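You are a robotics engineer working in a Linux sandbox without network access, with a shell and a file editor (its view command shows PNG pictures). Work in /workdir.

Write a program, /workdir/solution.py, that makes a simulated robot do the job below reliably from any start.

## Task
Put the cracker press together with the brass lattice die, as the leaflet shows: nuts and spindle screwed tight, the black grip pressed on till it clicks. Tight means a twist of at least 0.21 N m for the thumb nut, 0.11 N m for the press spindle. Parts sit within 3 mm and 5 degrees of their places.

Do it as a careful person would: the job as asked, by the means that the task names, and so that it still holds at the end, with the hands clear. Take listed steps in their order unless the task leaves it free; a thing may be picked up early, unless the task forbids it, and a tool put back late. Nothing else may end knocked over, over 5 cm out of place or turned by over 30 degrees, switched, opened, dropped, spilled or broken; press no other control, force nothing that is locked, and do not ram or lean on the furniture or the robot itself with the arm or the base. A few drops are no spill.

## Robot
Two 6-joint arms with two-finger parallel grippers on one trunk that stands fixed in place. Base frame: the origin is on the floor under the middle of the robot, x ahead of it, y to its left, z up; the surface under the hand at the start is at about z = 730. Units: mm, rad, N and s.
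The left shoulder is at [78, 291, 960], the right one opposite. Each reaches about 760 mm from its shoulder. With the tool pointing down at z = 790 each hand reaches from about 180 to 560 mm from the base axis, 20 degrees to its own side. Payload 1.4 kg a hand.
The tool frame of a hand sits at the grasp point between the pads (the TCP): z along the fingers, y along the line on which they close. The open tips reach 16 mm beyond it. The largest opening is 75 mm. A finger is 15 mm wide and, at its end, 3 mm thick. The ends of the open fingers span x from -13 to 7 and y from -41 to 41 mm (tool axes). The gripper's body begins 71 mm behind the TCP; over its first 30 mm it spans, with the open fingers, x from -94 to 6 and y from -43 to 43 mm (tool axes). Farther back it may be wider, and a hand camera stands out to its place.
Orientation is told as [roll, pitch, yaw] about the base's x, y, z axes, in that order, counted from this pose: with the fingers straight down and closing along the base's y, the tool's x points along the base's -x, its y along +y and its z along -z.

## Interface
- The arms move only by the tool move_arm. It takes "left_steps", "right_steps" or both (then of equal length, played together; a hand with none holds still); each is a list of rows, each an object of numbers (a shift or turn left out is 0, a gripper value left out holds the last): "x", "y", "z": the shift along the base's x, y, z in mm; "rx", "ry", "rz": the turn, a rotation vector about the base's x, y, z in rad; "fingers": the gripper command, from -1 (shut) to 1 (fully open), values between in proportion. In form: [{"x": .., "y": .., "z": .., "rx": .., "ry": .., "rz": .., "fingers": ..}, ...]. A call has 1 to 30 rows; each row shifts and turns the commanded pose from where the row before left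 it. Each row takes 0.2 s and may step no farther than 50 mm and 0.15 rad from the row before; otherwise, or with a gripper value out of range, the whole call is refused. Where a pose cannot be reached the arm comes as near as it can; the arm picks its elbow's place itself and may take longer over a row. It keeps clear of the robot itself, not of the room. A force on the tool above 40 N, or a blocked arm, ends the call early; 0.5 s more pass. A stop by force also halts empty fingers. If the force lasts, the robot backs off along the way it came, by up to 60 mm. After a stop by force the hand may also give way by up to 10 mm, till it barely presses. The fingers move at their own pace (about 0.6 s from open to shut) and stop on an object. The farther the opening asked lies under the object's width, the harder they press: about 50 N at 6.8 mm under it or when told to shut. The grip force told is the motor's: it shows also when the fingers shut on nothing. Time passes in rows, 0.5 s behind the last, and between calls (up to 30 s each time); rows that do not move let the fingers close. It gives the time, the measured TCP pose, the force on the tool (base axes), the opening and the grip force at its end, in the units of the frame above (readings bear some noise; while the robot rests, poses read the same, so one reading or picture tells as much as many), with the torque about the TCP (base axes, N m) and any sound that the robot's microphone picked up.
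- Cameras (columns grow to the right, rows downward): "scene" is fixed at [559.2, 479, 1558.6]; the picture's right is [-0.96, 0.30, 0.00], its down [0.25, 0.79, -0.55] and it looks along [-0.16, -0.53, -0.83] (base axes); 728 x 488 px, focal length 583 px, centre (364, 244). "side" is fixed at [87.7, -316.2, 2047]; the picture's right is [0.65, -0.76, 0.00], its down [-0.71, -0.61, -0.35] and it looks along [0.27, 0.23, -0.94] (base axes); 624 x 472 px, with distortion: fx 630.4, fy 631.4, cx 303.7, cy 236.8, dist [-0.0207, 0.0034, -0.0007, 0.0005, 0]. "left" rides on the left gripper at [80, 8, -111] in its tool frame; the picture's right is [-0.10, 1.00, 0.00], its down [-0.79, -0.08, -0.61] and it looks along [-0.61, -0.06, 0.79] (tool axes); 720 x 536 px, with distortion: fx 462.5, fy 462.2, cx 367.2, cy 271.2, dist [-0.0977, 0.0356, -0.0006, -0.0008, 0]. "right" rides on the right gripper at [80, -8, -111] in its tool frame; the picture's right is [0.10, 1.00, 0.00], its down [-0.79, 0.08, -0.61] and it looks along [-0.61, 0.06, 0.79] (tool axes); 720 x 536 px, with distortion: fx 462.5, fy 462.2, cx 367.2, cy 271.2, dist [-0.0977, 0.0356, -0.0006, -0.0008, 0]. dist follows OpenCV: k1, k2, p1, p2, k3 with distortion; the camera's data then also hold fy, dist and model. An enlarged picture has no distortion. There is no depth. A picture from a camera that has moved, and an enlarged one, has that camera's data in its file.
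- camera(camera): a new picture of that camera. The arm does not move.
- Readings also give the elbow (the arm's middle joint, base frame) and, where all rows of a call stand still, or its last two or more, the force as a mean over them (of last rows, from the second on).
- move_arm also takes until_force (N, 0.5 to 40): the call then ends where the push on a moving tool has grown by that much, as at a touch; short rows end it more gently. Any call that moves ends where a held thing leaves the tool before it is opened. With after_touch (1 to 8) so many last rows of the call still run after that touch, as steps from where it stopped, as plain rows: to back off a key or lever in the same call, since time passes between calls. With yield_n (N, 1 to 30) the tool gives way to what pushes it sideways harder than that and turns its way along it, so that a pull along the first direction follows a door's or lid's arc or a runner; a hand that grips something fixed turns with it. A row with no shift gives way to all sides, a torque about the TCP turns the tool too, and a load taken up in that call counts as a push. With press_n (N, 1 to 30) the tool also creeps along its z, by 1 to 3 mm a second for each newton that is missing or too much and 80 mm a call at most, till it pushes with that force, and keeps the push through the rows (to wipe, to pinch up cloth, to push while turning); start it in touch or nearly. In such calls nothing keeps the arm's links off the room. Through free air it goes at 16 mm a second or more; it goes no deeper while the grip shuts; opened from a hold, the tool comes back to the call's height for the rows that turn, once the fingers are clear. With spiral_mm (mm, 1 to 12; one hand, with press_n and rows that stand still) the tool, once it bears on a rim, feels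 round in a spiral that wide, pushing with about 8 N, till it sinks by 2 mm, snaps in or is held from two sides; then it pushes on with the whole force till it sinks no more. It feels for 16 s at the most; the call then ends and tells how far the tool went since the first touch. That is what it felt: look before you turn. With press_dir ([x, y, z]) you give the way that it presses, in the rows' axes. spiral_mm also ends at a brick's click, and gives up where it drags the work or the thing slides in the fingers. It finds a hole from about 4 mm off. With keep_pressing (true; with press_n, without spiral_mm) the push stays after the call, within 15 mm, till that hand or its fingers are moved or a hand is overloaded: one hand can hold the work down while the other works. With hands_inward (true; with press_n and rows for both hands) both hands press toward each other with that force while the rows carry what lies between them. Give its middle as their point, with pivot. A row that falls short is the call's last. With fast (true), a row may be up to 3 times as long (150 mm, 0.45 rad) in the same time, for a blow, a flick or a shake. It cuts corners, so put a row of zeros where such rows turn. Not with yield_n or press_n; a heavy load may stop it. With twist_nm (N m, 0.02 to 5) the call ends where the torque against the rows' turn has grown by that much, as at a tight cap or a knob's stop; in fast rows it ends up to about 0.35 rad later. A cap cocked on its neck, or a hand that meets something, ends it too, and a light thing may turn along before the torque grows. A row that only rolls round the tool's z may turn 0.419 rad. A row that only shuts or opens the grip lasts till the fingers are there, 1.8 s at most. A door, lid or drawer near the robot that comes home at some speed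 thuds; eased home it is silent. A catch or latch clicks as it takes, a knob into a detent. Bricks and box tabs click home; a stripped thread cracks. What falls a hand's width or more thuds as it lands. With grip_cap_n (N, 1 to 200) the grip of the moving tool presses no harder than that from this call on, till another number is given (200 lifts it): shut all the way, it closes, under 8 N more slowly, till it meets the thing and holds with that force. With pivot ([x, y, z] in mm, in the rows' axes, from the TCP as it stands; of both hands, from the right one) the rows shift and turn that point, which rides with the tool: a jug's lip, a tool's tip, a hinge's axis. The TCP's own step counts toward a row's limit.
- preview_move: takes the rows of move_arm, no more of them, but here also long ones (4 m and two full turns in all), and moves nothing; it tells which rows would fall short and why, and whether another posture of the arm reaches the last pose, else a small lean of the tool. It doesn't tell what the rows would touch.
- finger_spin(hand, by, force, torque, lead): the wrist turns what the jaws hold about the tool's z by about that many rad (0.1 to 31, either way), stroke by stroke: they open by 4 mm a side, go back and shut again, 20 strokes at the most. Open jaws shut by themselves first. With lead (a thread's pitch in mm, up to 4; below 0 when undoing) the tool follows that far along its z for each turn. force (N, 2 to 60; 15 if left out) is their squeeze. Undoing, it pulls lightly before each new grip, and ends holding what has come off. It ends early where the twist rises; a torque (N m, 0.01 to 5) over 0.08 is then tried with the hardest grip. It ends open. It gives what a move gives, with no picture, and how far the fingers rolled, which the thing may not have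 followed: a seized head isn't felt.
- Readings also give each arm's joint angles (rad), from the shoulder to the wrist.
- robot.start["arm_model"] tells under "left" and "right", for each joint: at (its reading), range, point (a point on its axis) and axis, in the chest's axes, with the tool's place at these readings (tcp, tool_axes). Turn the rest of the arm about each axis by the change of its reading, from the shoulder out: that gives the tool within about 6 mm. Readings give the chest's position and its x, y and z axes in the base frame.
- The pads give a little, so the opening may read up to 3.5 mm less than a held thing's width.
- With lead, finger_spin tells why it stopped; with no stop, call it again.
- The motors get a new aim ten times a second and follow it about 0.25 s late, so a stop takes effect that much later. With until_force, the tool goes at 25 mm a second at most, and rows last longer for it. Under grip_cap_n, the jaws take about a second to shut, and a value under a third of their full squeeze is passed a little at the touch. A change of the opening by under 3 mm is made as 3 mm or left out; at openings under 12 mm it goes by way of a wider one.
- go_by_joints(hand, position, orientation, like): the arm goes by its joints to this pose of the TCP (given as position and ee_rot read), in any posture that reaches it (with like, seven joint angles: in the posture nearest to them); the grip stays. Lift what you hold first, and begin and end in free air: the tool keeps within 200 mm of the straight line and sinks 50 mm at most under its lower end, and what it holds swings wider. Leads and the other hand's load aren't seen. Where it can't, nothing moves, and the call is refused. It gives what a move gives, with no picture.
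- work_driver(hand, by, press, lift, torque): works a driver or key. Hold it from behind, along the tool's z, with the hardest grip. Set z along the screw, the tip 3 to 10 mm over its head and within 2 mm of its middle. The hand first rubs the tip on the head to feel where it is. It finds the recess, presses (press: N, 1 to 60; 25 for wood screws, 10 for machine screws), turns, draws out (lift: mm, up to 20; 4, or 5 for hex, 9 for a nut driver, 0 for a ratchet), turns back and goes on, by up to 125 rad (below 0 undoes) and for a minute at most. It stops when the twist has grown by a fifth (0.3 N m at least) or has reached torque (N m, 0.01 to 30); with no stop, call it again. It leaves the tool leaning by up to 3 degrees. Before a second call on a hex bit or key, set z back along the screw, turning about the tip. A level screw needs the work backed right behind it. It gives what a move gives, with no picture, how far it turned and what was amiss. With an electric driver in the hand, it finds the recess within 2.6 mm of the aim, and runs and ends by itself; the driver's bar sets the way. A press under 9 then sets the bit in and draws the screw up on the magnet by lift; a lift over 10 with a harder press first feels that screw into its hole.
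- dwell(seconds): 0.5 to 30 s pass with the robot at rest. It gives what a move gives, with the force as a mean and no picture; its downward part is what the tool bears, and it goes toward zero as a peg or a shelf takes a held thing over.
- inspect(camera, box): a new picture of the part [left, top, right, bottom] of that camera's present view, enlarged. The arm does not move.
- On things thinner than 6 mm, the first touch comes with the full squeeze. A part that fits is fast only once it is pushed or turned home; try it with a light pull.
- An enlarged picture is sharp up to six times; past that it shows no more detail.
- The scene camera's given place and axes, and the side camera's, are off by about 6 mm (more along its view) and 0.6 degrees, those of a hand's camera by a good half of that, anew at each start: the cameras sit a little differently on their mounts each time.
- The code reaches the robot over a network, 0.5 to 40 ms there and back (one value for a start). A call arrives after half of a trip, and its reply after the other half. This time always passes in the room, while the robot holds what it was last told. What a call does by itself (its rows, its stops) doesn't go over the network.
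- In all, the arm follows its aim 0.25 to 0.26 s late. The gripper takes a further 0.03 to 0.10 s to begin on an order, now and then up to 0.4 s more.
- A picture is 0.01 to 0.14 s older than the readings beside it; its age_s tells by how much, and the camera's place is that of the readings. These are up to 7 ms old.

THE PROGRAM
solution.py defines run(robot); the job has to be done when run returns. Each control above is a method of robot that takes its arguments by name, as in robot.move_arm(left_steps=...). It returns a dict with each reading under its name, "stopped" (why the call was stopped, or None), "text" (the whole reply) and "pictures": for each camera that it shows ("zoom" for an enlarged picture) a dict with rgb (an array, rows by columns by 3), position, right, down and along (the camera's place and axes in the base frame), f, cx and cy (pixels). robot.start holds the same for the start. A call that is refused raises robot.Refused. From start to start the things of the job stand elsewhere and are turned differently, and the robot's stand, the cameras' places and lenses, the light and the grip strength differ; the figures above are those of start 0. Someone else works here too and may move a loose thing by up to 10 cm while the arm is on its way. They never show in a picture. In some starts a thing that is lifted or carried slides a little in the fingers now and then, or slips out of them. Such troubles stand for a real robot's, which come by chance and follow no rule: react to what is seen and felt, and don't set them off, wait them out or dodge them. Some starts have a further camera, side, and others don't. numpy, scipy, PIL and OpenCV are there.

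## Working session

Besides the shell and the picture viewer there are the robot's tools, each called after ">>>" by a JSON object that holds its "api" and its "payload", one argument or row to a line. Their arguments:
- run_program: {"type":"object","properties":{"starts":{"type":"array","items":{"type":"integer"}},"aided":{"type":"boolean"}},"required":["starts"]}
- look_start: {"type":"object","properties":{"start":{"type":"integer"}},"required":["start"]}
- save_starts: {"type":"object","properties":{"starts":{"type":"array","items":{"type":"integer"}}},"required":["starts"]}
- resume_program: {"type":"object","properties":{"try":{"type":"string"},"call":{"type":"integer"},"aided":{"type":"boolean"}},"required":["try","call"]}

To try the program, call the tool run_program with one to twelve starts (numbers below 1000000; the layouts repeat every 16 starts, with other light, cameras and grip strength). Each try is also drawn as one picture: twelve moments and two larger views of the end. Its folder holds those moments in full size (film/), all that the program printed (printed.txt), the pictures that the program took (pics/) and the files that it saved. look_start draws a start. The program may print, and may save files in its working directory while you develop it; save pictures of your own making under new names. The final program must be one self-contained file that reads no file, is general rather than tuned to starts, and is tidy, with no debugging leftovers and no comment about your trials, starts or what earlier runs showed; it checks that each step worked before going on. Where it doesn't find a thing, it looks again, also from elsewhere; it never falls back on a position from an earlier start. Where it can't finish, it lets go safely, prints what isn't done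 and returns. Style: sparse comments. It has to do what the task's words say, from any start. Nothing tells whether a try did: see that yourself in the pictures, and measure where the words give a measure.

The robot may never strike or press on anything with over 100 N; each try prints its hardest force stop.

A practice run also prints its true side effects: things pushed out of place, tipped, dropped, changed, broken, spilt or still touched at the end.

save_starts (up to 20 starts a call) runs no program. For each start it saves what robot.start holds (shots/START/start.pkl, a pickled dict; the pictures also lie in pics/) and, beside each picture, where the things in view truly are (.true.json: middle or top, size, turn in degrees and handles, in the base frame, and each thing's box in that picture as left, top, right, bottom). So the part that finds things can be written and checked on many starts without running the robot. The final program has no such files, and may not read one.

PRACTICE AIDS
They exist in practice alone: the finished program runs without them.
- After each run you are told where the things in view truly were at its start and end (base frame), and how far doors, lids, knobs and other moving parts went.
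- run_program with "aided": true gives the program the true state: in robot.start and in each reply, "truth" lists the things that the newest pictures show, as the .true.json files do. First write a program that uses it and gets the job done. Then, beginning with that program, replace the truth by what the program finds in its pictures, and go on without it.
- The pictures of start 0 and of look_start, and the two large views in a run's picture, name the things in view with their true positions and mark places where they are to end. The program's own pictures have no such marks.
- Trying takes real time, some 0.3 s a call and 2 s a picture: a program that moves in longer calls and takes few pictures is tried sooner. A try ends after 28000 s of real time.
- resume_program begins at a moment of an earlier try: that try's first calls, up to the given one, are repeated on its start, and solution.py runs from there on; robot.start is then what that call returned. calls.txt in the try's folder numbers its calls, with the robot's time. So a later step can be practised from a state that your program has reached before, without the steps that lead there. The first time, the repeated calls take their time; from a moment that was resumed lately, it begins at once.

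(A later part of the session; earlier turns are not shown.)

```bash
cd /workdir && cat src/e_find.py
```

```text
# ---------------------------------------------------------------- finding things

NEAR = [(-130, 90), (-100, 260), (60, 250), (100, 90)]
FAR = [(-130, 0), (-100, 380), (80, 380), (110, 0)]


def seek_stand(view, doubt):
    """Where the stand seems to be, going by its red body and then by its edges: pose and score."""
    red = cv2.GaussianBlur(view.red().astype(np.float32), (0, 0), 2)
    red[[0, -1]] = red[:, [0, -1]] = 0
    body = np.vstack([s.skin(30) for s in STAND[:4]]) * (0.92, 0.95, 1)
    places = np.array([(x, y, BOARD) for x in range(300, 720, 12) for y in range(-330, 340, 12)])
    guesses = []
    for yaw in np.arange(-pi / 2, pi / 2, pi / 12):
        share = sample(red, view.pixel(places[:, None] + apply(spin(yaw), body))).mean(1)
        guesses.append((share.max(), shift(*places[share.argmax()]) @ spin(yaw)))
    guesses.sort(key=lambda g: -g[0])
    found = [locate(view, STAND, T, doubt + spread(8, 8, 0, 0, 0, 0.08))[:2] for _, T in guesses[:3]]
    return max(found, key=lambda f: f[1])


def stood(view, T):
    """The upright pose on the board that a pose seen with some error stands for."""
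    x, y, _ = view.on_level(view.pixel(apply(T, 60 * UP)), BOARD + 60)[0]
    return shift(x, y, BOARD) @ spin(wrap(atan2(T[1, 0], T[0, 0]), pi))


def square(half, step=2.5):
    g = np.arange(-half, half, step)
    return np.stack(np.meshgrid(g, g, [0], indexing="ij"), -1).reshape(-1, 3)


def rest(kind, tilt, yaw=0.0, level=0.0):
    """A part's pose with its middle over the origin and its lowest point at the level."""
    T = spin(yaw) @ tip(tilt) @ shift(*-kind.middle)
    return shift(z=level - apply(T, kind.cloud)[:, 2].min()) @ T


@lru_cache(maxsize=None)
def rests(kind, odd=False):
    """How a part usually lies, or else how it may when it has fallen over or off the board."""
    def ways(tilt, level):
        if kind is YOKE:
            return [rest(kind, 0, a, level) for a in np.arange(18) * pi / 18 if tilt == 0]
        n = 1 if tilt in (0, pi) else 16 if kind.lies else 10
        return [rest(kind, tilt, a, level) for a in np.arange(n) * 2 * pi / n]

    if not odd:
        return ways(kind.lies, 0)
    places = [(t, z) for t in (0, pi / 2, pi) for z in (0, TABLE - BOARD) if (t, z) != (kind.lies, 0)]
    return [T for t, z in places + [(0.6, TABLE - BOARD)] * (kind is NUT) for T in ways(t, z)]


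def refutations(thing, refuted):
    return sum(t.kind is thing.kind and norm(t.middle - thing.middle) < 25 for t in refuted)


def likeness(kind, tints):
    miss = np.minimum(tints, (9, 0.9, 0.7)) - np.array(kind.tint)
    return np.exp(-0.5 * ((miss / (0.45, 0.22, 0.24)) ** 2).sum(-1))


class Survey:
    """Finds parts by how their edges and colours agree over several views."""

    def __init__(self, views, centre, known):
        self.views, self.centre, self.known = views, centre, list(known)
        for v in views:
            v.flow = packed(np.dstack([2 * cv2.GaussianBlur(v.grain, (0, 0), 2), np.ones((v.h, v.w), np.float32)]))
            v.flow[v.covered() > 0] = v.flow[[0, -1]] = v.flow[:, [0, -1]] = 0
            v.busy = packed(cv2.GaussianBlur(norm(v.grain, axis=2), (0, 0), 2))
            del v.grain
            for thing in known:
                self.mask(v, thing)
            r, g, b = cv2.split(np.log(cv2.GaussianBlur(v.rgb, (0, 0), 1).astype(np.float32) + 6))
            tints = np.dstack([g, r - g, g - b])
            board = (v.flow[..., 2] > 0) & (v.paint([slab(160, 290, -1, 0, x=-20)], shift(*centre)) > 0)
            v.tints = packed(tints - np.median(tints[board if board.sum() > 3000 else v.covered() == 0][::7], axis=0))

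    @staticmethod
    def mask(view, thing):
        view.flow[cv2.dilate(view.paint(thing.kind.shape, thing.T), np.ones((7, 7))) > 0] = 0

    def share(self, view, thing):
        """How much of a thing the view has in sight."""
        X = apply(thing.T, thing.kind.core)
        return sample(view.flow, view.pixel(X))[:, 2].mean() * (norm(X[0] - view.eye) < 560)

    def best_views(self, thing, n):
        def merit(v):
            return self.share(v, thing) ** 2 * v.f[0] / norm(v.eye - thing.middle)
        return sorted((v for v in self.views if self.share(v, thing) > 0.5), key=merit)[:-n - 1:-1]

    def votes(self, views, kind, T, offsets):
        """How well a part's edges agree with the views, for each shift from a pose."""
        total, mid = np.zeros((len(offsets), 2)), apply(T, kind.middle)
        for v in views:
            X, uv, normal = bare_edges(v, kind.shape + kind.marks, T, 7)
            X, uv, normal = (a[np.linspace(0, len(X) - 1, 64).astype(int)] for a in (X, uv, normal))
            J = pixel_jacobian(v, np.vstack([X, mid]), mid)
            U = (offsets @ (J[:-1] - J[-1])[..., :3].reshape(-1, 3).T).reshape(len(offsets), -1, 2)
            U += uv - v.pixel(mid) + v.pixel(mid + offsets)[:, None]
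            weights = np.zeros((len(X), 3, 2), np.float32)
            weights[:, :2, 0], weights[:, 2, 1] = doubled(normal), 1
            total += sample(v.flow, U).reshape(len(offsets), -1) @ weights.reshape(-1, 2) / len(X)
        return total[:, 0] / (total[:, 1] + 0.1 * len(views) + 0.05)

    def chart(self, kind, odd, tile):
        """Where in a square a part may lie: by its edges if it can lie only one way, else by its colour."""
        T, offsets = shift(*tile) @ rests(kind)[0], square(60)
        X = apply(T, kind.middle) + offsets - 4 * odd * UP
        views = [v for v in self.views if norm(X.mean(0) - v.eye) < 540 and sample(v.flow, v.pixel(X[::37]))[:, 2].mean() > 0.08]
        if not odd and len(rests(kind)) == 1:
            return self.votes(views, kind, T, offsets).reshape(48, 48)
        total, weight = np.zeros(len(X)), 0.5
        for v in views:
            uv = v.pixel(X)
            free = sample(v.flow, uv)[:, 2]
            total, weight = total + free * sample(v.busy, uv) * likeness(kind, sample(v.tints, uv)), weight + free
        return (total / weight).reshape(48, 48)

    def places(self, kind, odd):
        xs, ys = (-140, -20, 100), range(-300 - 120 * odd, 301, 120)
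        chart = np.block([[self.chart(kind, odd, self.centre + (x, y, 0)) for y in ys] for x in xs])
        if odd or len(rests(kind)) > 1:
            chart = cv2.GaussianBlur(chart, (0, 0), kind.size / 11)
        peaks = np.argwhere((chart == cv2.dilate(chart, np.ones((13, 13)))) & (chart > 0.4 * chart.max()))
        peaks = sorted(peaks, key=lambda p: -chart[tuple(p)])[:6]
        return [self.centre + (xs[0] - 60 + 2.5 * i, ys[0] - 60 + 2.5 * j, 0) for i, j in peaks]

    def borne(self, kind, T, reach):
        """False for a pose at the table's level where the board is, or at the board's where it is not."""
        place = (apply(T, kind.middle) - self.centre)[:2]
        beyond = np.max([BOARD_EDGES[0] - place, place - BOARD_EDGES[1]])
        return beyond > -reach - 12 if apply(T, kind.cloud)[:, 2].min() < BOARD - 6 else beyond < reach + 5

    def pin(self, kind, poses, reach):
        """The likeliest of some poses, each within reach of where it is given, as a thing with its merit."""
        views, offsets, found = self.best_views(Thing(kind, poses[0]), 5), square(reach), []
        poses = [T for T in poses if self.borne(kind, T, reach)] or poses
        if not views:
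            return Thing(kind, poses[0], 0)
        for T in poses:
            votes = self.votes(views, kind, T, offsets)
            found.append((votes.max(), shift(*offsets[votes.argmax()]) @ T))
        found.sort(key=lambda f: -f[0])
        thing = max((self.polish(views, kind, T) for vote, T in found[:3] if vote >= found[0][0] - 0.2), key=lambda t: t.merit)
        if kind is SPINDLE and threaded_end(views, thing.T) > 0:
            thing = self.polish(views, kind, thing.T @ shift(z=63) @ tip(pi))
        tints = [np.median(sample(v.tints, v.pixel(apply(thing.T, kind.core))), axis=0) for v in views]
        thing.merit *= likeness(kind, np.median(tints, axis=0)) ** 0.5
        return thing

    def polish(self, views, kind, T):
        """Climb to the best agreement by small turns about the part's middle."""
        upright, mid = abs(float(T[2, 2])), shift(*kind.middle)
        askew = 0.1 < upright < 0.99
        axes = [UP] * (upright < 0.99 or kind in (YOKE, GRIP)) + [np.cross(UP, T[:3, 2])] * askew
        offsets, vote = np.vstack([square(2.1, 1) + z * UP for z in ((-1.5, 0, 1.5) if askew else (0,))]), 0
        for step in (0.3, 0.15, 0.08, 0.04, 0.02):
            for w in [0 * UP] + [s * step * axis for axis in axes for s in (1, -1)]:
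                trial = nudge(T @ mid, np.r_[0, 0, 0, w]) @ inv(mid)
                votes = self.votes(views, kind, trial, offsets)
                if votes.max() > vote:
                    vote, T = votes.max(), shift(*offsets[votes.argmax()]) @ trial
        others = [(t.kind.shape, t.T) for t in self.known if norm(t.middle - T[:3, 3]) < 220]
        outline_found = np.median([fit([v], kind.shape, T, spread(1.5, 1.5, 1, 0.02, 0.02, 0.03), (3, 2, 1.5, 1), others)[1]
                                   for v in views[:3]])
        return Thing(kind, T, np.sqrt(vote * outline_found))

    def search(self, kind, refuted):
        """The likeliest place of a part that two views agree on; places that a close look has refuted come last."""
        best, rank = None, 0
        for odd in (False, True):
            poses = rests(kind) + rests(kind, True) * odd
            for place in self.places(kind, odd):
                thing = self.pin(kind, [shift(*place) @ T for T in poses], 6 if len(poses) == 1 else 0.45 * kind.size)
                thing.merit *= 0.85 if odd else 1
                trust = thing.merit * 0.6 ** refutations(thing, refuted)
                if (trust > rank and thing.merit > kind.least and len(self.best_views(thing, 2)) == 2
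                        and not any(thing.overlaps(t) for t in self.known)):
                    best, rank = thing, trust
            if rank > 1.35 * kind.least:
                break
        if best:
            self.note(best)
        return best

    def note(self, thing):
        self.known.append(thing)
        for v in self.views:
            self.mask(v, thing)


def bossed(views, T):
    """How much speaks for a thumb nut's boss being on the side where the pose has it."""
    total = 0
    for v in views:
        at = locate(v, NUT.shape, T, spread(1.5, 1.5, 1.5, 0.05, 0.05, 0.05), (), 2)[0]
        _, uv, normal = visible_edges(v, NUT.shape[:1], at, [(NUT.shape[1:], at)], 2)
        if len(uv) > 1:
            off, clear = nearest_edges(v, uv, normal, 1)
            total += (clear * (abs(off) < 1.2) - 0.45).sum()
    return total


def threaded_end(views, T):
    """Below 0 if the spindle's lower end is the one that shows stripes across it."""
    stripes = []
    for z0 in (6.5, 44.5):
        steps = []
        for v in views:
            x, y, _ = apply(inv(T), v.eye)
            X = apply(T, [[(5.8 * cos(a), 5.8 * sin(a), z) for z in z0 + np.arange(0, 11.5, 0.5)]
                          for a in atan2(y, x) + np.linspace(-0.7, 0.7, 5)])
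            shown = ~hidden(SPINDLE.shape[1:2], T, X.reshape(-1, 3), v.eye, -1.5).reshape(X.shape[:2])
            shown &= sample(v.flow, v.pixel(X))[..., 2] > 0.5
            tone = sample(v.tone, v.pixel(X)).mean(2)
            steps += list(abs(2 * tone[:, 3:-3] - tone[:, :-6] - tone[:, 6:])[shown[:, :-6] & shown[:, 6:]])
        stripes.append(np.median(steps) if len(steps) > 20 else 4.0)
    return np.log((stripes[1] + 0.5) / (stripes[0] + 0.5))


class Finder(Cell):
    """Keeps track of the stand and the loose parts."""

    stale, refuted = False, ()

    @property
    def missing(self):
        return list((Counter(PARTS) - Counter(t.kind.plain for t in self.things)).elements())

    def find_stand(self):
        def pictures():
            fixed = [c for c in ("scene", "side") if c in self.robot.start["pictures"]]
            if self.stand is None:
                yield from (View(self.robot.start["pictures"][c]) for c in fixed)
            for arm in self.arms:
                self.park(arm)
            yield from (View(self.call("camera", camera=c)["pictures"][c]) for c in fixed)
            for arm in self.arms:
                self.travel(arm, PARK * (-1, 1, 1, 1, 1, 1))
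                yield arm.look()
                self.park(arm)

        for view in pictures():
            T, score = seek_stand(view, spread(4, 4, 8, 0.01, 0.01, 0.01))
            P("stand", round(score, 2), stood(view, T)[:3, 3])  # DEV
            if score > (0.5 if self.fixed[2:] else 0.6):
                return stood(view, T)
        raise Trouble("the stand is nowhere to be seen")

    def sighted(self, arm):
        stops = [(apply(self.stand, 110 * UP), swing, 35, 300) for swing in (0, 35, -35)]
        return any(view.anchored > 0.52 for stop in stops for view in self.tour(arm, [stop]))

    def expect_stand(self, arm):
        if not self.sighted(arm):
            raise Trouble("the stand is not where it was")

    def check_stand(self):
        """Take new bearings if a hand does not see the stand where it should."""
        if not all(map(self.sighted, self.arms)):
            was, self.stand = self.stand, self.find_stand()
            for thing in self.fixed:
                if thing.kind is not LEAFLET:
                    thing.T = self.stand @ inv(was) @ thing.T
            for arm in self.arms:
                arm.forget()
                self.calibrate(arm)

    def on_stand(self):
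        return self.around(self.stand, *[t for t in self.fixed if t.kind in (FRAME, YOKE)])

    def anchor(self, arm, view, *others):
        """Correct the arm's errors by how the view shows the stand."""
        yoked = any(t.kind is YOKE for t in self.fixed)
        return arm.anchor(view, YOKED if yoked else STAND, self.stand, self.on_stand() + list(others))

    def peer(self, arm, target, swing, tilt, distance, thing=None):
        """Look at a point, from a side that is swung so far from the arm's own."""
        x, y, _ = target - arm.chain.base
        self.face(arm, target, atan2(y, x) + rad(swing), rad(tilt), distance, thing)
        view = arm.look()
        view.anchored = self.anchor(arm, view)
        view.__dict__.pop("grain", None)
        return view

    def tour(self, arm, stops):
        views = []
        self.park(self.other(arm))
        for stop in stops:
            with suppress(NoWay):
                views.append(self.peer(arm, *stop))
        return views

    def calibrate(self, arm):
        for _ in range(3):
            views = self.tour(arm, [(apply(self.stand, 90 * UP), *way) for way in
                                    ((0, 20, 330), (35, 35, 300), (-35, 35, 300), (0, 50, 270), (0, 10, 270))])
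            P("calibrate", arm.side, np.round([v.anchored for v in views], 2), np.degrees(arm.x[OFFSET]), arm.x[BASE])  # DEV
            good = [v for v in views if v.anchored > (0.52 if self.fixed[2:] else 0.6)]
            if len(good) >= 3:
                return good
            arm.forget()
        raise Trouble(f"the {arm.side} hand cannot make out the stand")

    def survey(self, views=()):
        """Find all parts that are still loose, looking from more places while one is missing."""
        views, before = list(views), [Thing(t.kind.plain, t.T, t.merit) for t in self.loose if t.merit]
        for swing, spots in ((0, NEAR), (35, NEAR + FAR), (-35, NEAR + FAR)):
            for arm in self.arms:
                views += self.tour(arm, [(self.centre + (x, -arm.chain.s * y, 10), swing, 5, 310) for x, y in spots])
            survey = Survey(views, self.centre, self.fixed)
            self.loose = [t for t in before if self.still_there(survey, t)]
            for thing in self.loose:
                survey.note(thing)
            self.loose += filter(None, [survey.search(kind, self.refuted) for kind in self.missing])
            P("survey", [(t.kind.name[-6:], round(float(t.merit), 2), *self.where(t)) for t in self.loose])  # DEV
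            self.stash("survey", (self.stand, self.fixed, self.loose, [v.lean() for v in views]))  # DEV
            if not self.missing:
                break
        self.stale = False

    @staticmethod
    def still_there(survey, thing):
        if not survey.best_views(thing, 1):
            return True
        seen = survey.pin(thing.kind, [thing.T], 5)
        thing.T = seen.T
        return seen.merit > 0.8 * thing.kind.least

    def find(self, kind):
        if self.stale:
            self.survey()
        things = [t for t in self.loose if t.kind is kind]
        if not things:
            raise Trouble(f"the {kind.name} is nowhere to be seen")
        return things

    def examine(self, arm, thing):
        """Look at a loose part from close by, mend its pose and see that its neighbours are still there."""
        kind, tricky = thing.kind, thing.kind in (NUT, SPINDLE) or float(thing.T[2, 2]) < 0.99
        poses = [thing.T] + [shift(*thing.middle[:2], BOARD) @ T for T in rests(kind) + rests(kind, True)] * tricky
        views = []
        for ways in ([(0, 5)], [(35, 15), (-35, 15), (0, -5)])[tricky:]:
            views += self.tour(arm, [(thing.middle, swing, tilt, 250 + kind.height / 2, thing) for swing, tilt in ways])
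            survey = Survey(views, self.centre, [t for t in self.things if t is not thing and t.kind is not LEAFLET])
            seen = survey.pin(kind, poses, 8)
            if seen.merit > 0.8 * kind.least:
                break
        flipped = seen.T @ shift(z=2 * kind.pad) @ tip(pi)
        if kind is NUT and bossed(views, flipped) > bossed(views, seen.T):
            seen = survey.pin(kind, [T for T in [flipped, *poses] if T[:3, 2] @ flipped[:3, 2] > 0.8], 8)
        gone = [t for t in self.loose if t is not thing and any(self.missed(v, t) for v in views)]
        P("examine", kind.name, round(seen.merit, 2), self.where(seen), "gone", [t.kind.name for t in gone])  # DEV
        self.stash("examine", (self.stand, self.fixed, [seen] + self.loose, [v.lean() for v in views]))  # DEV
        if seen.merit > 0.8 * kind.least:
            thing.T = seen.T
        elif survey.best_views(thing, 1) and refutations(thing, self.refuted) < 2:
            gone.append(thing)
        if gone:
            self.lose(*gone)
        thing.examined = True

    def lose(self, *things):
        self.refuted += things
        for thing in things:
            thing.merit = 0
        raise Trouble(f"the {things[-1].kind.name} is not where it was")

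    def missed(self, view, thing):
        """Whether a thing should show plainly in a view and does not."""
        shape, others = thing.kind.shape, self.around(thing.T, thing)
        if norm(view.eye - thing.middle) > 420:
            return False
        if len(visible_edges(view, shape, thing.T, others)[0]) < 0.85 * len(bare_edges(view, shape, thing.T, 4)[0]):
            return False
        return locate(view, shape, thing.T, spread(2.5, 2.5, 1, 0.03, 0.03, 0.08), others, 2)[1] < 0.2

    def stash(self, name, data):  # DEV
        import dbg  # DEV
        dbg.stash(f"s{self.robot.n:04d}_{name}", *data)  # DEV

    def where(self, thing):  # DEV
        return [int(x) for x in np.round(thing.middle - self.centre)] + [int(np.degrees(lean(thing.T)))]  # DEV
```

```bash
cd /workdir && cat src/g_job.py; cat tmp/whole.py; cat tmp/e6.py; cat dev/dbg.py
```

```text
# ---------------------------------------------------------------- the job

# Grip forces (N). On a screw the pads slip at 0.01 to 0.015 N m a newton, which sets the twist.
LIGHT, FIRM = 12, 34


class Wrench:
    """One hand turning a screw on the stand, stroke by stroke."""

    def __init__(self, job, kind, y):
        self.job, self.kind, self.seat, self.thing = job, kind, job.seat(kind, y), job.mounted(kind, y)
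        self.arm, self.start, self.span = self.sweep()
        P("sweep", self.arm.side, self.span, np.degrees(acos(-self.start[2, 2])))  # DEV
        job.expect_stand(self.arm)
        job.approach(self.arm, self.at(0, 25), kind.width + 14)
        self.gauge()

    @property
    def height(self):
        return self.thing.T[2, 3] - self.seat[2, 3]

    def sink(self, by):
        self.thing.T = shift(z=max(self.height - by, 0)) @ self.seat

    def at(self, angle, lift=0.0):
        return self.seat @ shift(z=self.height + lift) @ spin(-angle) @ inv(self.seat) @ self.start

    def sweep(self):
        """The longest clear stroke about the axis: the arm, its first tool pose and the angle."""
        def clear(arm, tool, skip):
            return self.job.room(arm, tool, self.kind.width + 14, skip=[self.thing, *skip], enough=10, alone=True) >= 10

        kind, best, step = self.kind, (0, None), 0.07
        for arm, tilt in itertools.product(self.job.arms, kind.turn_tilts):
            run = []
            for heading in np.arange(2.2, -2.2, -step):
                tool = pose(aim(heading, tilt), apply(self.seat, kind.turn_at * UP)) @ shift(z=-kind.turn_depth)
                qs = [arm.joints_for(shift(z=z) @ tool) for z in (0, 10, 35)]
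                fine = (min(map(slack, qs)) > 0.06 and qs[1][2] > 0.65
                        and clear(arm, tool, [self.job.mounted(YOKE)]) and clear(arm, shift(z=7) @ tool, []))
                run = run + [tool] if fine else []
                merit = min(len(run) - 4, 27) - 20 * abs(tilt - kind.turn_tilts[0])
                if merit > best[0]:
                    best = merit, (arm, run[0], step * (len(run) - 1))
        if best[1] is None:
            raise NoWay(f"no room to turn the {self.kind.name}")
        return best[1]

    def gauge(self):
        """See how far the screw stands above its seat."""
        view = self.arm.look()
        self.job.anchor(self.arm, view)
        doubt = spread(0.5, 0.5, 1.5, 0.003, 0.003, 0.003)
        T, score, _ = locate(view, self.kind.shape, self.thing.T, doubt, [(YOKED, self.job.stand)])
        self.job.snap("gauge", view, [(YOKED, self.job.stand), (self.kind.shape, T)])  # DEV
        P("  gauge", self.kind.name, round(score, 2), dd(T, self.seat)[:3], "count", round(self.height, 2), self.job.robot.screws(0))  # DEV
        seen = T[2, 3] - self.seat[2, 3] if score > 0.3 else self.height
        self.sink(0.5 * (self.height - seen))
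        return seen

    def check(self, angle, within):
        if norm(diff(self.arm.tool, self.at(angle))[:3]) > within:
            P("OFF", angle, dd(self.arm.tool, self.at(angle)), dd(self.arm.read, self.arm.cmd), self.arm.trim, self.arm.q, self.arm.reading("wrist_force"))  # DEV
            raise Trouble(f"the hand is pushed off the {self.kind.name}")

    def grip(self, squeeze):
        self.arm.reach(self.at(0), pace=6, rows=3)
        self.arm.settle(self.at(0), 1.5, tries=3)
        self.check(0, 6)
        P("    grip", dd(self.arm.tool, self.at(0))[:3])  # DEV
        self.arm.fingers(0, grip_cap_n=squeeze)
        if abs(self.arm.gap + 1 - self.kind.width) > 5:
            raise Trouble(f"the fingers missed the {self.kind.name}")

    def turn(self, angles):
        """Gives the angle reached, which is short of the last where the robot takes a slip for a loss."""
        try:
            self.arm.trace([self.at(angle) for angle in angles])
            return angles[-1]
        except Stopped:
            return max(diff(self.at(0), self.arm.tool)[5], 0)

    def swing_back(self, angle):
        self.arm.fingers(self.kind.width + 14)
        self.check(angle, 12)
        self.arm.trace([self.at(angle, 3), self.at(angle, 6)] + [self.at((1 - t) * angle, 6) for t in eased(angle / 0.14)])

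    def leave(self):
        self.arm.fingers(self.kind.width + 14)
        self.arm.reach(shift(z=25) @ self.arm.tool_at(self.arm.goal))

    def wind(self, depth):
        """Turn with a light grip by as much as takes the screw so far down. Gives how high it is then seen."""
        strokes = int(2 * pi * depth / self.kind.pitch / self.span) + 1
        angle = 2 * pi * depth / self.kind.pitch / strokes
        for _ in range(strokes):
            self.grip(LIGHT)
            turned = self.turn(angle * eased(angle / 0.14))
            P("    stroke", round(turned, 2), self.arm.gap, self.arm.reading("gripper_force"), self.arm.reading("torque")[2], dd(self.arm.tool, self.at(turned))[:3])  # DEV
            self.swing_back(turned)
            self.sink(turned / (2 * pi) * self.kind.pitch)
        return self.gauge()

    def run_down(self):
        """Stop at the seat without a twist, so that the yoke stays level."""
        for _ in range(4 + int(1.5 * self.height / self.kind.pitch)):
            if self.height < 0.25:
                return
            self.wind(min(self.height, self.kind.pitch))
        raise Trouble(f"the {self.kind.name} does not run down")

    def snug(self):
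        """Go on until the screw is seen to stay down while the fingers slide round it for a whole turn."""
        seen = self.wind(self.height + 0.6)
        for _ in range(6):
            before, seen = seen, self.wind(self.kind.pitch)
            if before - seen < 0.45 * self.kind.pitch and seen < 2:
                return
        raise Trouble(f"the {self.kind.name} does not come to its seat")

    def drag(self):
        """How far the stand has turned along with the screw."""
        stand, view = self.job.stand, self.arm.look()
        mode = 0.07 * np.r_[np.cross(UP, (stand - self.seat)[:3, 3]), UP]
        doubt = self.arm.doubt(self.arm.seeming(view, stand)) + np.outer(mode, mode) + spread(1.5, 1.5, 0, 0, 0, 0)
        T, score, _ = locate(view, YOKED, stand, doubt, self.job.on_stand())
        self.note = round(score, 2), dd(T, stand)[[0, 1, 5]]  # DEV
        return -diff(T, stand)[5] * (score > 0.35)

    def tighten(self):
        """Turn on with a firm grip until the pads slip, or until the twist is such that it takes the stand along."""
        angles = np.arange(0.16, self.span, 0.16)
        self.arm.reach(self.at(0), pace=6, rows=3)  # DEV
        self.arm.settle(self.at(0), 1.5, tries=3)  # DEV
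        base = [(self.arm.trace([self.at(a - 0.08), self.at(a)]), self.arm.reading("torque")[2])[1] for a in angles]  # DEV
        self.swing_back(angles[-1])  # DEV
        for _ in range(int(2 / angles[-1]) + 1):
            self.grip(FIRM)
            for angle in angles:
                self.check(self.turn([angle - 0.08, angle]), 12)
                drag = self.drag()
                P("    piece", round(angle, 2), self.arm.gap, self.arm.reading("gripper_force"), round(self.arm.reading("torque")[2] - base[list(angles).index(angle)], 2), round(base[list(angles).index(angle)], 2), *self.note, self.job.robot.truth.get("press stand", {}).get("yaw"), self.job.robot.screws(0)[1:])  # DEV
                if drag > rad(5):
                    return
            self.swing_back(angles[-1])
        if any("crack" in sound for sound in self.job.heard):
            raise Trouble(f"the {self.kind.name} has stripped its thread")


class Job(Handler):
    """Builds the press step by step."""

    def seat(self, kind, y=0.0):
        return self.stand @ shift(0, y, kind.seat) @ spin(pi / 2 * (kind is YOKE))

    def prepare(self):
        self.stand = self.find_stand()
        self.centre = self.stand[:3, 3].copy()
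        self.fixed = [Thing(FRAME, self.stand), Thing(LEAFLET, shift(*self.centre))]
        for arm in self.arms:
            score = arm.find_fingers(self.robot.start["pictures"][arm.side])
            P("fingers", round(score, 2))  # DEV
        self.survey([view for arm in self.arms for view in self.calibrate(arm)])

    def fetch(self, kind, seat):
        """Pick a part up so that it can go on its seat: the arm, and its tool pose there."""
        for _ in range(4):
            thing, (cost, arm, first, last) = min(((t, self.plan(t, seat)) for t in self.find(kind)), key=lambda p: p[1][0])
            if not thing.examined:
                self.examine(arm or self.nearest(thing), thing)
                cost, arm, first, last = self.plan(thing, seat)
            P("plan", kind.name, arm and arm.side, round(cost, 1), arm and np.degrees([acos(-first[2, 2]), acos(-last[2, 2])]))  # DEV
            if arm:
                self.take(arm, thing, first)
                return arm, last
            if not self.shunt(thing, seat):
                break
        raise Trouble(f"no way to bring the {kind.name} to the stand")

    def nearest(self, thing):
        return min(self.arms, key=lambda arm: norm(thing.middle - arm.chain.base))

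    def make_way(self):
        """Lay the spindle anew if it would be hard to take once the yoke is on."""
        coming = [Thing(YOKE, self.seat(YOKE))] + [Thing(NUT, self.seat(NUT, y)) for y in (ROD, -ROD)]
        thing, = self.find(SPINDLE)
        if self.foresee(thing, self.seat(SPINDLE), coming) > 12:
            self.examine(self.nearest(thing), thing)
            self.shunt(thing, self.seat(SPINDLE), coming)

    def place(self, kind, y=0.0):
        seat = self.seat(kind, y)
        if kind in self.missing and self.seated(kind, seat):
            return
        arm, last = self.fetch(kind, seat)
        self.insert(arm, seat, last)
        self.release(arm)
        if not self.seated(kind, seat, arm):
            raise Trouble(f"the {kind.name} does not sit right")

    # ------------------------------------------------------------ screwing

    def mounted(self, kind, y=0.0):
        return min((t for t in self.fixed if t.kind is kind), key=lambda t: norm(t.T[:3, 3] - self.seat(kind, y)[:3, 3]))

    def screw(self, kind, y, *stages):
        wrench = Wrench(self, kind, y)
        for stage in stages:
            stage(wrench)
        wrench.leave()

    def pressing_pose(self, thing):
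        """The arm and the tool pose that bear on a part's top with the least give."""
        ways = []
        for arm, tilt in itertools.product(self.arms, rad(np.arange(15, 66, 5))):
            for tool in spun(thing.kind, thing.T, shift(z=thing.kind.height) @ pose(aim(0, tilt)) @ shift(-5, 0, -16)):
                q = arm.joints_for(tool)
                give = arm.chain.jacobian(q)[2] * -38 / STIFFNESS
                if min(slack(q), slack(q + give), slack(arm.joints_for(shift(z=30) @ tool))) > 0.03:
                    ways.append((abs(give).max(), arm, tool))
        for _, arm, tool in sorted(ways, key=lambda w: w[0]):
            if self.room(arm, tool, 0, skip=[thing], alone=True) > 10:
                return arm, tool
        raise NoWay(f"no room to press the {thing.kind.name}")

    def click(self):
        """Press on the grip with shut fingers, harder and harder, until it is heard to snap home."""
        arm, tool = self.pressing_pose(self.mounted(GRIP))
        self.expect_stand(arm)
        self.approach(arm, shift(z=20) @ tool, 0)
        self.anchor(arm, arm.look())
        arm.reach(shift(z=4) @ tool)
        arm.settle(shift(z=4) @ tool, 1.0, tries=3)
        arm.reach(tool, -3 * UP, rows=3)
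        self.heard = [sound for sound in self.heard if "snap" in sound]
        try:
            for force in (8, 13, 18, 22, 26, 30, 30):
                arm.reach(tool, -1.2 * force * UP, rows=6, press_n=force, press_dir=[0, 0, -1])
                P("  press", force, arm.reading("wrist_force"), dd(arm.tool, tool), self.heard)  # DEV
                if self.heard or norm(diff(arm.tool, tool)[:2]) > 12:
                    break
            arm.reach(tool, rows=6)
        except Trouble:
            if not self.heard:
                raise
        finally:
            arm.reach(shift(z=30) @ tool, pace=8)
            arm.resync()
        if not self.heard:
            raise Trouble("the grip did not click")

    # ------------------------------------------------------------ the whole

    def free_hands(self):
        for arm in self.arms:
            if not self.holds(arm):
                arm.load = None
                if arm.reading("gripper_force") > 2:
                    arm.fingers(arm.gap + 12)
            arm.withdraw()
        for arm in self.arms:
            if arm.load:
                self.park(self.other(arm))
                self.put_back(arm)
        for arm in self.arms:
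            self.park(arm)

    def recover(self):
        self.stale = True
        self.free_hands()
        if self.stand is not None:
            self.check_stand()

    def steps(self):
        yield "find the parts", self.prepare
        for kind in (DIE, RING, BARREL, PISTON, COLLAR):
            yield f"set in the {kind.name}", partial(self.place, kind)
        yield "lay the spindle ready", self.make_way
        yield "put the yoke on", partial(self.place, YOKE)
        for y in (ROD, -ROD):
            yield "start a thumb nut", partial(self.place, NUT, y)
            yield "run a thumb nut down", partial(self.screw, NUT, y, Wrench.run_down)
        yield "snug a thumb nut", partial(self.screw, NUT, -ROD, Wrench.snug)
        for y in (ROD, -ROD):
            yield "tighten a thumb nut", partial(self.screw, NUT, y, Wrench.snug, Wrench.tighten)
        yield "start the spindle", partial(self.place, SPINDLE)
        yield "screw the spindle tight", partial(self.screw, SPINDLE, 0, Wrench.snug, Wrench.tighten)
        yield "put the grip on", partial(self.place, GRIP)
        yield "press the grip home", self.click

    def attempt(self, step):
        for tries in range(6):
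            try:
                if tries:
                    self.recover()
                return step()
            except (Trouble, ValueError, LookupError, ArithmeticError, cv2.error) as trouble:
                P(__import__("traceback").format_exc()) if not isinstance(trouble, Trouble) else 0  # DEV
                P("TROUBLE", trouble, self.robot.n, self.now["time_s"])  # DEV
                last = trouble
        raise Trouble(last)

    def work(self, skip=0):
        steps = list(self.steps())
        for i, (name, step) in enumerate(steps):
            if i < skip:  # DEV
                continue  # DEV
            self.mark(i, name)  # DEV
            try:
                self.attempt(step)
            except Trouble as trouble:
                print(f"Stopped, as {trouble}. Not done:", "; ".join(dict.fromkeys(name for name, _ in steps[i:])))
                break
        for _ in range(3):
            with suppress(Trouble):
                return self.free_hands()

    def mark(self, i, name):  # DEV
        import dbg  # DEV
        P("=====", i, name)  # DEV
        dbg.checkpoint(self, f"{i:02d}")  # DEV


def run(robot):
    cv2.setNumThreads(1)
    Job(robot).work()
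import os; os.environ['OPENBLAS_NUM_THREADS']='1'
from dbg import *
import traceback
def run(robot):
    cv2.setNumThreads(1); spy=Spy(robot); job=Job(spy)
    try: job.work()
    except Exception: P(traceback.format_exc()); print(traceback.format_exc()[-600:])
    P('END',spy.n,job.now['time_s'],time.process_time()); print('t',job.now['time_s'])
import os; os.environ['OPENBLAS_NUM_THREADS']='1'
from dbg import *
import traceback,dbg,core
np.set_printoptions(precision=2,suppress=True,linewidth=200)
def state(j):
    t=j.robot.truth; n=sorted(j.robot.nuts,key=lambda t:-t['centre'][1]); y=t['press yoke']
    return [(t['centre'][2],t['yaw']) for t in n if t['centre'][2]>900],'yoke',y['centre'],y['yaw'],y['tilt'],'col',t['barrel collar']['centre'][2],t['press stand']['yaw']
def run(robot):
    cv2.setNumThreads(1); s=os.getcwd().split('start')[-1]; A=robot.start['time_s']<800
    j,_=restore(robot,f'/workdir/runs/039_start{s}/ck_{10 if A else 12}.pkl')
    def go(y,caps,angle):
        w=Wrench(j,NUT,y)
        for cap in caps:
            w.stroke(angle,cap); w.arm.look(); P('ST',y,cap,*state(j))
        w.leave()
    try:
        if A: go(ROD,[12]*12+[20]*3+[28]*3,1.3)
        else:
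            for cap in (8,8,12,16,21,26,32):
                for y in (ROD,-ROD): go(y,[cap]*3,1.2)
    except Exception: P(traceback.format_exc())
from tl import *
import core
LOG=None
def P(*a):
    global LOG
    if LOG is None: LOG=open('log.txt','w')
    print(*a,file=LOG,flush=True)
class Spy:
    def __init__(s,robot,n=0): s.r=robot; s.Refused=robot.Refused; s.n=n; s.start=robot.start; s.truth={}; s.note(robot.start); s.rec=[]
    def note(s,r):
        for t in r.get('truth') or []:
            k=t['name']
            if k=='thumb nut': continue
            s.truth[k]=t
        if r.get('truth'):
            n=[t for t in r['truth'] if t['name']=='thumb nut']
            s.nuts=list({tuple(t['centre']):t for t in n}.values())
    def __getattr__(s,name):
        def f(**kw):
            s.n+=1
            r=getattr(s.r,name)(**kw); s.note(r)
            if r.get('stopped'): P('   STOP',s.n,name,r['stopped'])
            return r
        return f
def tp(spy,name):
    t=spy.truth[name]; return t['centre'],t['yaw'],t['tilt']
def checkpoint(cell,name,extra=None):
    r=cell.robot; cell.robot=None; now=cell.now; cell.now={k:v for k,v in now.items() if k!='pictures'}
    pickle.dump((r.n,cell,extra),open(f'ck_{name}.pkl','wb')); cell.robot=r; cell.now=now; P('CHECKPOINT',name,r.n,'t',cell.now['time_s'])
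def restore(robot,path):
    n,cell,extra=pickle.load(open(path,'rb')); cell.robot=Spy(robot,n); cell.now.update(robot.start)
    for a in cell.arms:
        if not hasattr(a,'goal'): a.goal,a.trim,a.push=a.chain.ik(a.cmd),np.zeros(6),np.zeros(6)
    return cell,extra
def keep(name,obj): pickle.dump(obj,open(name+'.pkl','wb'))
def shot(name,v,items=(),scale=1,gamma=.8): cv2.imwrite(name+'.png',draw(v,list(items),scale,None,gamma)[...,::-1])
KN=dict(zip('lattice die,star die,sealing ring,press barrel,piston,barrel collar,press yoke,thumb nut,press spindle,hand grip'.split(','),(DIE,STAR,RING,BARREL,PISTON,COLLAR,YOKE,NUT,SPINDLE,GRIP)))
def truepose(t):
    k=KN[t['name']]
    T=shift(*t['centre'])@spin(rad(t['yaw']))
    if t['tilt']>45: T=T@spin(pi/2)@tip(pi/2)
    return T@shift(*-k.middle)
def setup(robot):
    spy=Spy(robot); c=Cell(spy); t=spy.truth['star die']['centre']
    c.stand=shift(t[0]+135,t[1]-240,742); c.things=[Thing(FRAME,c.stand),Thing(LEAFLET,c.stand),Thing(SOCKET,c.stand@shift(82,-151))]
    c.things+=[Thing(KN[t['name']],truepose(t)) for t in list(spy.truth.values())+spy.nuts if t['name'] in KN]
    for a in c.arms:
        P('fingers',a.find_fingers(robot.start['pictures'][a.side]))
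    for a in c.arms: c.travel(a,PARK)
    for a in c.arms:
        target=apply(c.stand,(0,0,90)); d=target-a.chain.base; h0=atan2(d[1],d[0])
        for dh,tilt,dist in((0,20,330),(35,35,300),(-35,35,300),(0,50,260),(0,10,260)):
            q=a.joints_for(facing(target,h0+rad(dh),rad(tilt),dist))
            if slack(q)<0 or c.room(a,a.tool_at(q),75)<20: P('skip',dh,tilt); continue
            c.travel(a,q); v=a.look(); T0=v.T; s=a.anchor(v,STAND,c.stand,c.around(c.stand,c.things[0])); P(a.side,round(s,2),dd(T0,v.T))
        c.travel(a,PARK)
    return c
def box_of(view,X,margin=12):
    uv=view.pixel(X); lo,hi=uv.min(0)-margin,uv.max(0)+margin; size=np.array([view.w,view.h])
    k=np.clip(((hi-lo)/size).max(),1/6,1); a=np.clip((lo+hi-k*size)/2,0,size*(1-k))
    return [int(x) for x in(*a,*(a+k*size))]
def pick(c,thing,seat,rise,tag=''):
    k=thing.kind; cost,a,A,B=c.plan(thing,seat,rise); P('plan',k.name,a.side,round(cost,1),np.degrees(atan2(-A[2,0],-A[2,2])))
    o=c.other(a)
    if norm(o.q-PARK)>.2: c.travel(o,PARK)
    G=inv(thing.T)@A; a.fingers(min(75,k.width+12),grip_cap_n=k.squeeze); c.travel(a,a.joints_for(shift(z=k.hover)@A))
    for i in range(2):
        v=a.look(); cov=a.doubt(v,thing.T)+spread(3,3,.1,.001,.001,.05)
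        T,s,_=locate(v,k.shape,thing.T,cov,c.around(thing.T,thing)); P('  seen',round(s,2),dd(T,thing.T)); thing.T=T
        goal=shift(*(T[:3,3]-(A@inv(G))[:3,3]))@A
        if k.sides: goal=T@G
        if i==0: a.reach(goal)
        a.settle(goal,1.,tries=4); P('  at',dd(a.tool,goal))
    a.fingers(0); P('  gap',a.gap,a.reading('gripper_force')); held=inv(a.tool)@thing.T; held[1,3]-=(held@shift(z=k.pad))[1,3]
    c.things.remove(thing); a.load=Thing(k,held); a.reach(shift(z=k.hover+10)@a.tool);P('  lag',(a.goal-a.q)*1e3,'unit',a.chain.jacobian(a.q)[2]/STIFFNESS*1e3); a.P[PLAY,PLAY]+=np.diag(PLAY_SIZE**2)
    v=a.look(); z=a.look(box_of(v,apply(a.tool@held,k.cloud))); keep('hand'+tag,(v,z,held))
    T,s,cov=locate(z,k.shape,a.tool@held,spread(1.5,1.5,1.5,.02,.02,.02)); shot('hand'+tag,z,[(k.shape,T)],2)
    P('  in hand',round(s,2),dd(inv(a.tool)@T,held),np.sqrt(np.diag(cov)),a.gap); a.load.T=inv(a.tool)@T
    return a,B@inv(G)

def seer(c,a,seat):
    k=a.load.kind
    def see(tag,save=False):
        v=a.look(); T,s,_=locate(v,k.shape,a.tool@a.load.T,spread(.7,.7,.7,.01,.01,.01)); v.covers.append((k.shape,T))
        held=inv(a.tool)@T; s2=a.anchor(v,STAND,c.stand,c.around(c.stand,c.things[0]))
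        if save: shot(tag,v,[(k.shape,a.tool@held),(STAND,c.stand)],2)
        P(tag,round(s,2),round(s2,2),'held',dd(held,a.load.T)[[0,1,2,4]],'err',dd(a.tool@held,seat),'F',a.reading('wrist_force'),'lag',np.round((a.goal-a.q)*1e3))
        return v
    return see
def getv(f):
    v,items=pickle.load(open(f,'rb')); v.tone=cv2.GaussianBlur(16*np.sqrt(v.rgb.astype(np.float32)+8),(0,0),.7); return v,items
def sheet(files,cols=3,w=520,crop=None,fn='/workdir/tmp/a.png',gamma=.8):
    ims=[]
    for f in files:
        v,items=getv(f); im=draw(v,[i for i in items if any(s.lines or s.circle for s in i[0])],2,None,gamma)
        ims.append(im if crop is None else im[crop[1]*2:crop[3]*2,crop[0]*2:crop[2]*2])
    mont(ims,cols,w,fn,[os.path.basename(f)[:-4] for f in files])
def nut_truth(c,p):
    t=min(c.robot.nuts,key=lambda t:norm(np.array(t['centre'])-p)); return t['centre'],t['yaw'],t['tilt']
def wrench(a):
    q=a.q; tau=STIFFNESS*(a.chain.ik(a.cmd)-q); return np.linalg.solve(a.chain.jacobian(q).T,tau)*(1,1,1,1e-3,1e-3,1e-3)
def retone(v):
    v.tone=cv2.GaussianBlur(16*np.sqrt(v.rgb.astype(np.float32)+8),(0,0),.7); return v
def snap(name,view,items):
    v=view.lean(); v.rgb=cv2.imencode('.jpg',v.rgb,[1,95])[1]; cov=v.covers; v.covers=[(v.gap,cov[0][1]),(75,cov[1][1])]
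    names={id(k.shape):k for k in (*PARTS,FRAME)}; keep(name,(v,[(names.get(id(s),'Y'),T) for s,T in items]))
def getv(f):
    v,items=pickle.load(open(f,'rb')); v.rgb=cv2.imdecode(v.rgb,1); v.covers=[(hand_shape(g),T) for g,T in v.covers]
    return retone(v),[(YOKED if k=='Y' else k.shape,T) for k,T in items]
def _screws(s,seat):
    out=[]
    if 'press yoke' in s.truth:
        y=s.truth['press yoke']; out.append(('yoke',y['centre'][2],y.get('tilt')))
        out+=[(t['centre'][2],t.get('yaw'),t.get('tilt')) for t in sorted(getattr(s,'nuts',[]),key=lambda t:-t['centre'][1]) if t['centre'][2]>900]
        t=s.truth.get('press spindle')
        if t and t['centre'][2]>900: out.append(('sp',t['centre'][2],t.get('yaw'),t.get('tilt')))
    return out
Spy.screws=_screws
def retone(v):
    for k in ('tone','grain'): v.__dict__.pop(k,None)
    return v
def slim(view):
    v=view.lean(); v.rgb=cv2.imencode('.jpg',v.rgb,[1,95])[1]; v.covers=[(v.gap,v.covers[0][1]),(75,v.covers[1][1])]; return v
def fat(v):
    v.rgb=cv2.imdecode(v.rgb,1); v.covers=[(hand_shape(g),T) for g,T in v.covers]; return v
def stash(name,stand,fixed,loose,views): keep(name,(stand,fixed,loose,[slim(v) for v in views]))
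def unstash(f):
    a,b,c,V=pickle.load(open(f,'rb')); return a,b,c,[fat(v) for v in V]
```

```bash
cd /workdir && cat tmp/st.py; ls runs | tail -32; grep -n -A60 "===== 15" runs/042_start43/log.txt | cut -c1-170 | head -120
```

```text
import sys,re,glob,collections,numpy as np
near=collections.defaultdict(list); ins=collections.defaultdict(list); far=collections.defaultdict(list)
for f in sorted(sum((glob.glob(f'/workdir/runs/{p}_start*/log.txt') for p in sys.argv[1:]),[])):
    n=0; k=None; errs=[]
    def flush():
        global errs
        if errs: ins[k].append(errs)
        errs=[]
    for l in open(f):
        if l.startswith('plan'): flush(); n=0
        m=re.match(r'  seen (\D+) ([\d.]+)',l)
        if m: k=m[1]; (near if n%2 else far)[k].append(float(m[2])); n+=1
        if l.startswith('    err'): errs.append(float(l.split('[')[1].split(']')[0].split()[2]))
    flush()
for k in near:
    print(k,len(near[k]),'far',sorted(far[k])[:3],'near',sorted(near[k])[:4],'| circles',[[round(z) for z in e] for e in ins[k] if len(e)>2])
030_start39
031_start39
032_start46
033_start46
034_start46
035_start46
036_start46
037_start46
038_start32
038_start33
038_start36
038_start39
038_start40
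038_start44
039_start32
039_start34
039_start36
039_start39
039_start40
039_start44
040_start44
041_start44
042_start35
042_start37
042_start38
042_start39
042_start41
042_start42
042_start43
042_start45
042_start46
042_start47
383:===== 15 start the spindle
384-CHECKPOINT 15 905 t 1582.3
385-      LAG 909 [ 5.3   1.5  -9.33] [ 0.8 -0.7 -1. ] [ 0.04  0.15  1.91  1.    1.57 -0.01]
386-      LAG 913 [  5.57   2.88 -11.43] [ 2.8 -0.2  0.7] [ 0.28  0.74  1.01  1.14  1.49 -0.3 ]
387-      LAG 915 [ 4.98  0.63 -8.69] [2.2 0.6 1.2] [-0.45 -0.08  1.77  1.18  1.58  0.  ]
388-survey [('ar die', 0.69, -135, 240, 17, 0), ('grip', 0.83, -63, -129, 15, 0), ('socket', 0.75, 81, -149, 11, 0), ('pindle', 0.51, 20, -305, 14, 90)]
389-examine spindle 0.5 [19, -305, 14, 90] gone []
390-plan spindle right 3.9 [35. 55.]
391-  seen spindle 0.53 [-0.31  0.21 -0.   -0.01  0.    0.16]
392-  at [ 0.79 -0.09 -0.3  -0.22  0.01  0.38]
393-  seen spindle 0.55 [0.14 0.62 0.21 0.05 0.04 0.17]
394-  at [ 0.72  0.05 -0.15 -0.23 -0.18  0.3 ]
395-  gap spindle 27.0 57.5
396-      LAG 940 [ -4.02  -1.37 -10.02] [ 3.1  1.2 -2.4] [ 0.34  0.69  1.88  0.39  2.14 -1.91]
397-  load spindle 0.42 0.42 0 [ 0.45 -0.03  0.18  0.21 -0.03 -0.29] 27.0
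398-      LAG 943 [-3.12 -5.73 -8.59] [ 0.3 -0.2  1.1] [0.64 0.35 1.66 0.17 1.54 0.  ]
399-  load spindle 0.44 0.57 0.59 [ 1.31  0.08 -3.94 -0.07 -3.57  0.05] 27.0
400-      LAG 945 [ -4.82  -5.57 -11.17] [-4.2 -3.2 -2.7] [0.65 0.41 1.59 0.23 1.55 0.02]
401-      LAG 946 [ -4.23  -4.42 -10.79] [-3.9 -1.3 -2.1] [0.64 0.42 1.58 0.24 1.54 0.02]
402-      LAG 947 [-3.72 -4.05 -9.62] [2.5 2.7 0.8] [0.64 0.42 1.58 0.24 1.55 0.02]
403-      LAG 948 [ 4.91  1.84 11.55] [1.3 0.5 2.1] [0.64 0.42 1.61 0.18 1.54 0.02]
404-  load spindle 0.55 0.55 0.61 [ 0.54 -0.08 -0.33 -0.3  -0.04  0.38] 27.0
405-    err [ 5.57  4.82 23.66  1.61 -1.5   0.19] [1.3 0.5 2.1]
406-  load spindle 0.57 0.57 0.6 [ 0.22 -0.   -0.14 -0.02  0.03  0.02] 27.0
407-    err [ 4.12  2.39 23.71  1.37 -1.41  0.36] [-2.3 -0.9  0.5]
408-      LAG 952 [ -3.25  -5.6  -15.43] [-2.4 -2.4 -3.4] [0.64 0.41 1.55 0.28 1.55 0.01]
409-  load spindle 0.57 0.57 0.55 [-0.15 -0.33 -0.1   0.26  0.06 -0.32] 27.0
410-      LAG 954 [-2.52 -5.76 -6.98] [-0.3 -0.3  0.6] [0.64 0.42 1.57 0.25 1.54 0.01]
411-      LAG 955 [-2.68 -5.7  -6.68] [ 0.7 -0.1  0.9] [0.64 0.42 1.58 0.24 1.54 0.01]
412-      LAG 956 [ 4.64  0.69 10.02] [-4.2 -4.6  0.9] [0.65 0.42 1.61 0.17 1.55 0.01]
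413-  load spindle 0.55 0.55 0.54 [-0.    0.3  -0.13 -0.17 -0.04  0.21] 27.0
414-    err [ 4.93  4.49 23.77  1.53 -1.68  0.05] [-4.2 -4.6  0.9]
415-      LAG 958 [1.91 0.61 8.89] [-1.5 -0.4  1.6] [0.65 0.42 1.6  0.19 1.54 0.  ]
416-  load spindle 0.55 0.55 0.54 [ 0.12  0.08  0.14 -0.05 -0.01  0.06] 27.0
417-    err [ 1.85  3.7  23.81  1.03 -1.21  0.44] [-1.5 -0.4  1.6]
418-      LAG 960 [ -4.49  -2.91 -15.77] [-5.2 -4.3 -4.2] [0.65 0.42 1.54 0.28 1.54 0.  ]
419-  load spindle 0.56 0.56 0.53 [-0.18 -0.24 -0.1   0.05  0.04 -0.07] 27.0
420-      LAG 963 [-3.08 -3.62 -7.96] [1.6 2.2 0.7] [0.64 0.42 1.57 0.25 1.54 0.  ]
421-      LAG 964 [3.51 2.47 9.92] [-2.9 -2.8  0.1] [0.65 0.42 1.61 0.17 1.55 0.  ]
422-  load spindle 0.54 0.54 0.56 [ 0.05  0.2  -0.02 -0.07 -0.05  0.09] 27.0
423-    err [ 4.75  4.85 23.74  1.3  -1.93  0.38] [-2.9 -2.8  0.1]
424-      LAG 966 [2.69 0.6  9.34] [4.1 2.4 2.2] [0.64 0.42 1.61 0.19 1.54 0.  ]
425-  load spindle 0.56 0.56 0.59 [ 0.33  0.01  0.17  0.02 -0.02 -0.02] 27.0
426-    err [ 3.6   2.19 23.8   1.05 -1.44  0.43] [4.1 2.4 2.2]
427-      LAG 968 [ -2.66  -5.43 -15.97] [ 2.8  2.3 -0.5] [0.64 0.42 1.55 0.28 1.54 0.  ]
428-  load spindle 0.56 0.56 0.53 [-0.13  0.21  0.03  0.1   0.01 -0.12] 27.0
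429-      LAG 970 [-3.07 -4.75 -8.4 ] [0.3 0.5 0.2] [0.64 0.42 1.58 0.24 1.54 0.  ]
430-      LAG 971 [3.48 0.7  9.58] [-0.8 -0.7  1.3] [0.64 0.42 1.6  0.19 1.54 0.  ]
431-  load spindle 0.55 0.55 0.56 [ 0.17 -0.1   0.1  -0.09 -0.    0.12] 27.0
432-    err [ 3.87  3.93 23.73  1.24 -1.37  0.54] [-0.8 -0.7  1.3]
433-  load spindle 0.55 0.55 0.57 [-0.18  0.12 -0.1  -0.02  0.03  0.03] 27.0
434-    err [ 3.12  2.87 23.75  1.16 -1.19  0.51] [-2.8 -1.5  1.6]
435-      LAG 975 [ -2.87  -4.48 -12.81] [-2.  -1.9 -2.3] [0.64 0.42 1.53 0.3  1.55 0.  ]
436-  load spindle 0.54 0.54 0.58 [-0.01 -0.18  0.22  0.03 -0.05 -0.04] 27.0
437-TROUBLE the spindle would not go in 976 1694.2
438-      LAG 977 [ -2.59  -4.38 -14.11] [-3.8 -3.1 -3.4] [ 0.64  0.42  1.51  0.32  1.55 -0.  ]
439-TROUBLE no place to lay the spindle down 977 1695.7
440-TROUBLE no place to lay the spindle down 977 1695.7
441-TROUBLE no place to lay the spindle down 977 1695.7
442-TROUBLE no place to lay the spindle down 977 1695.7
443-TROUBLE no place to lay the spindle down 977 1695.7
```

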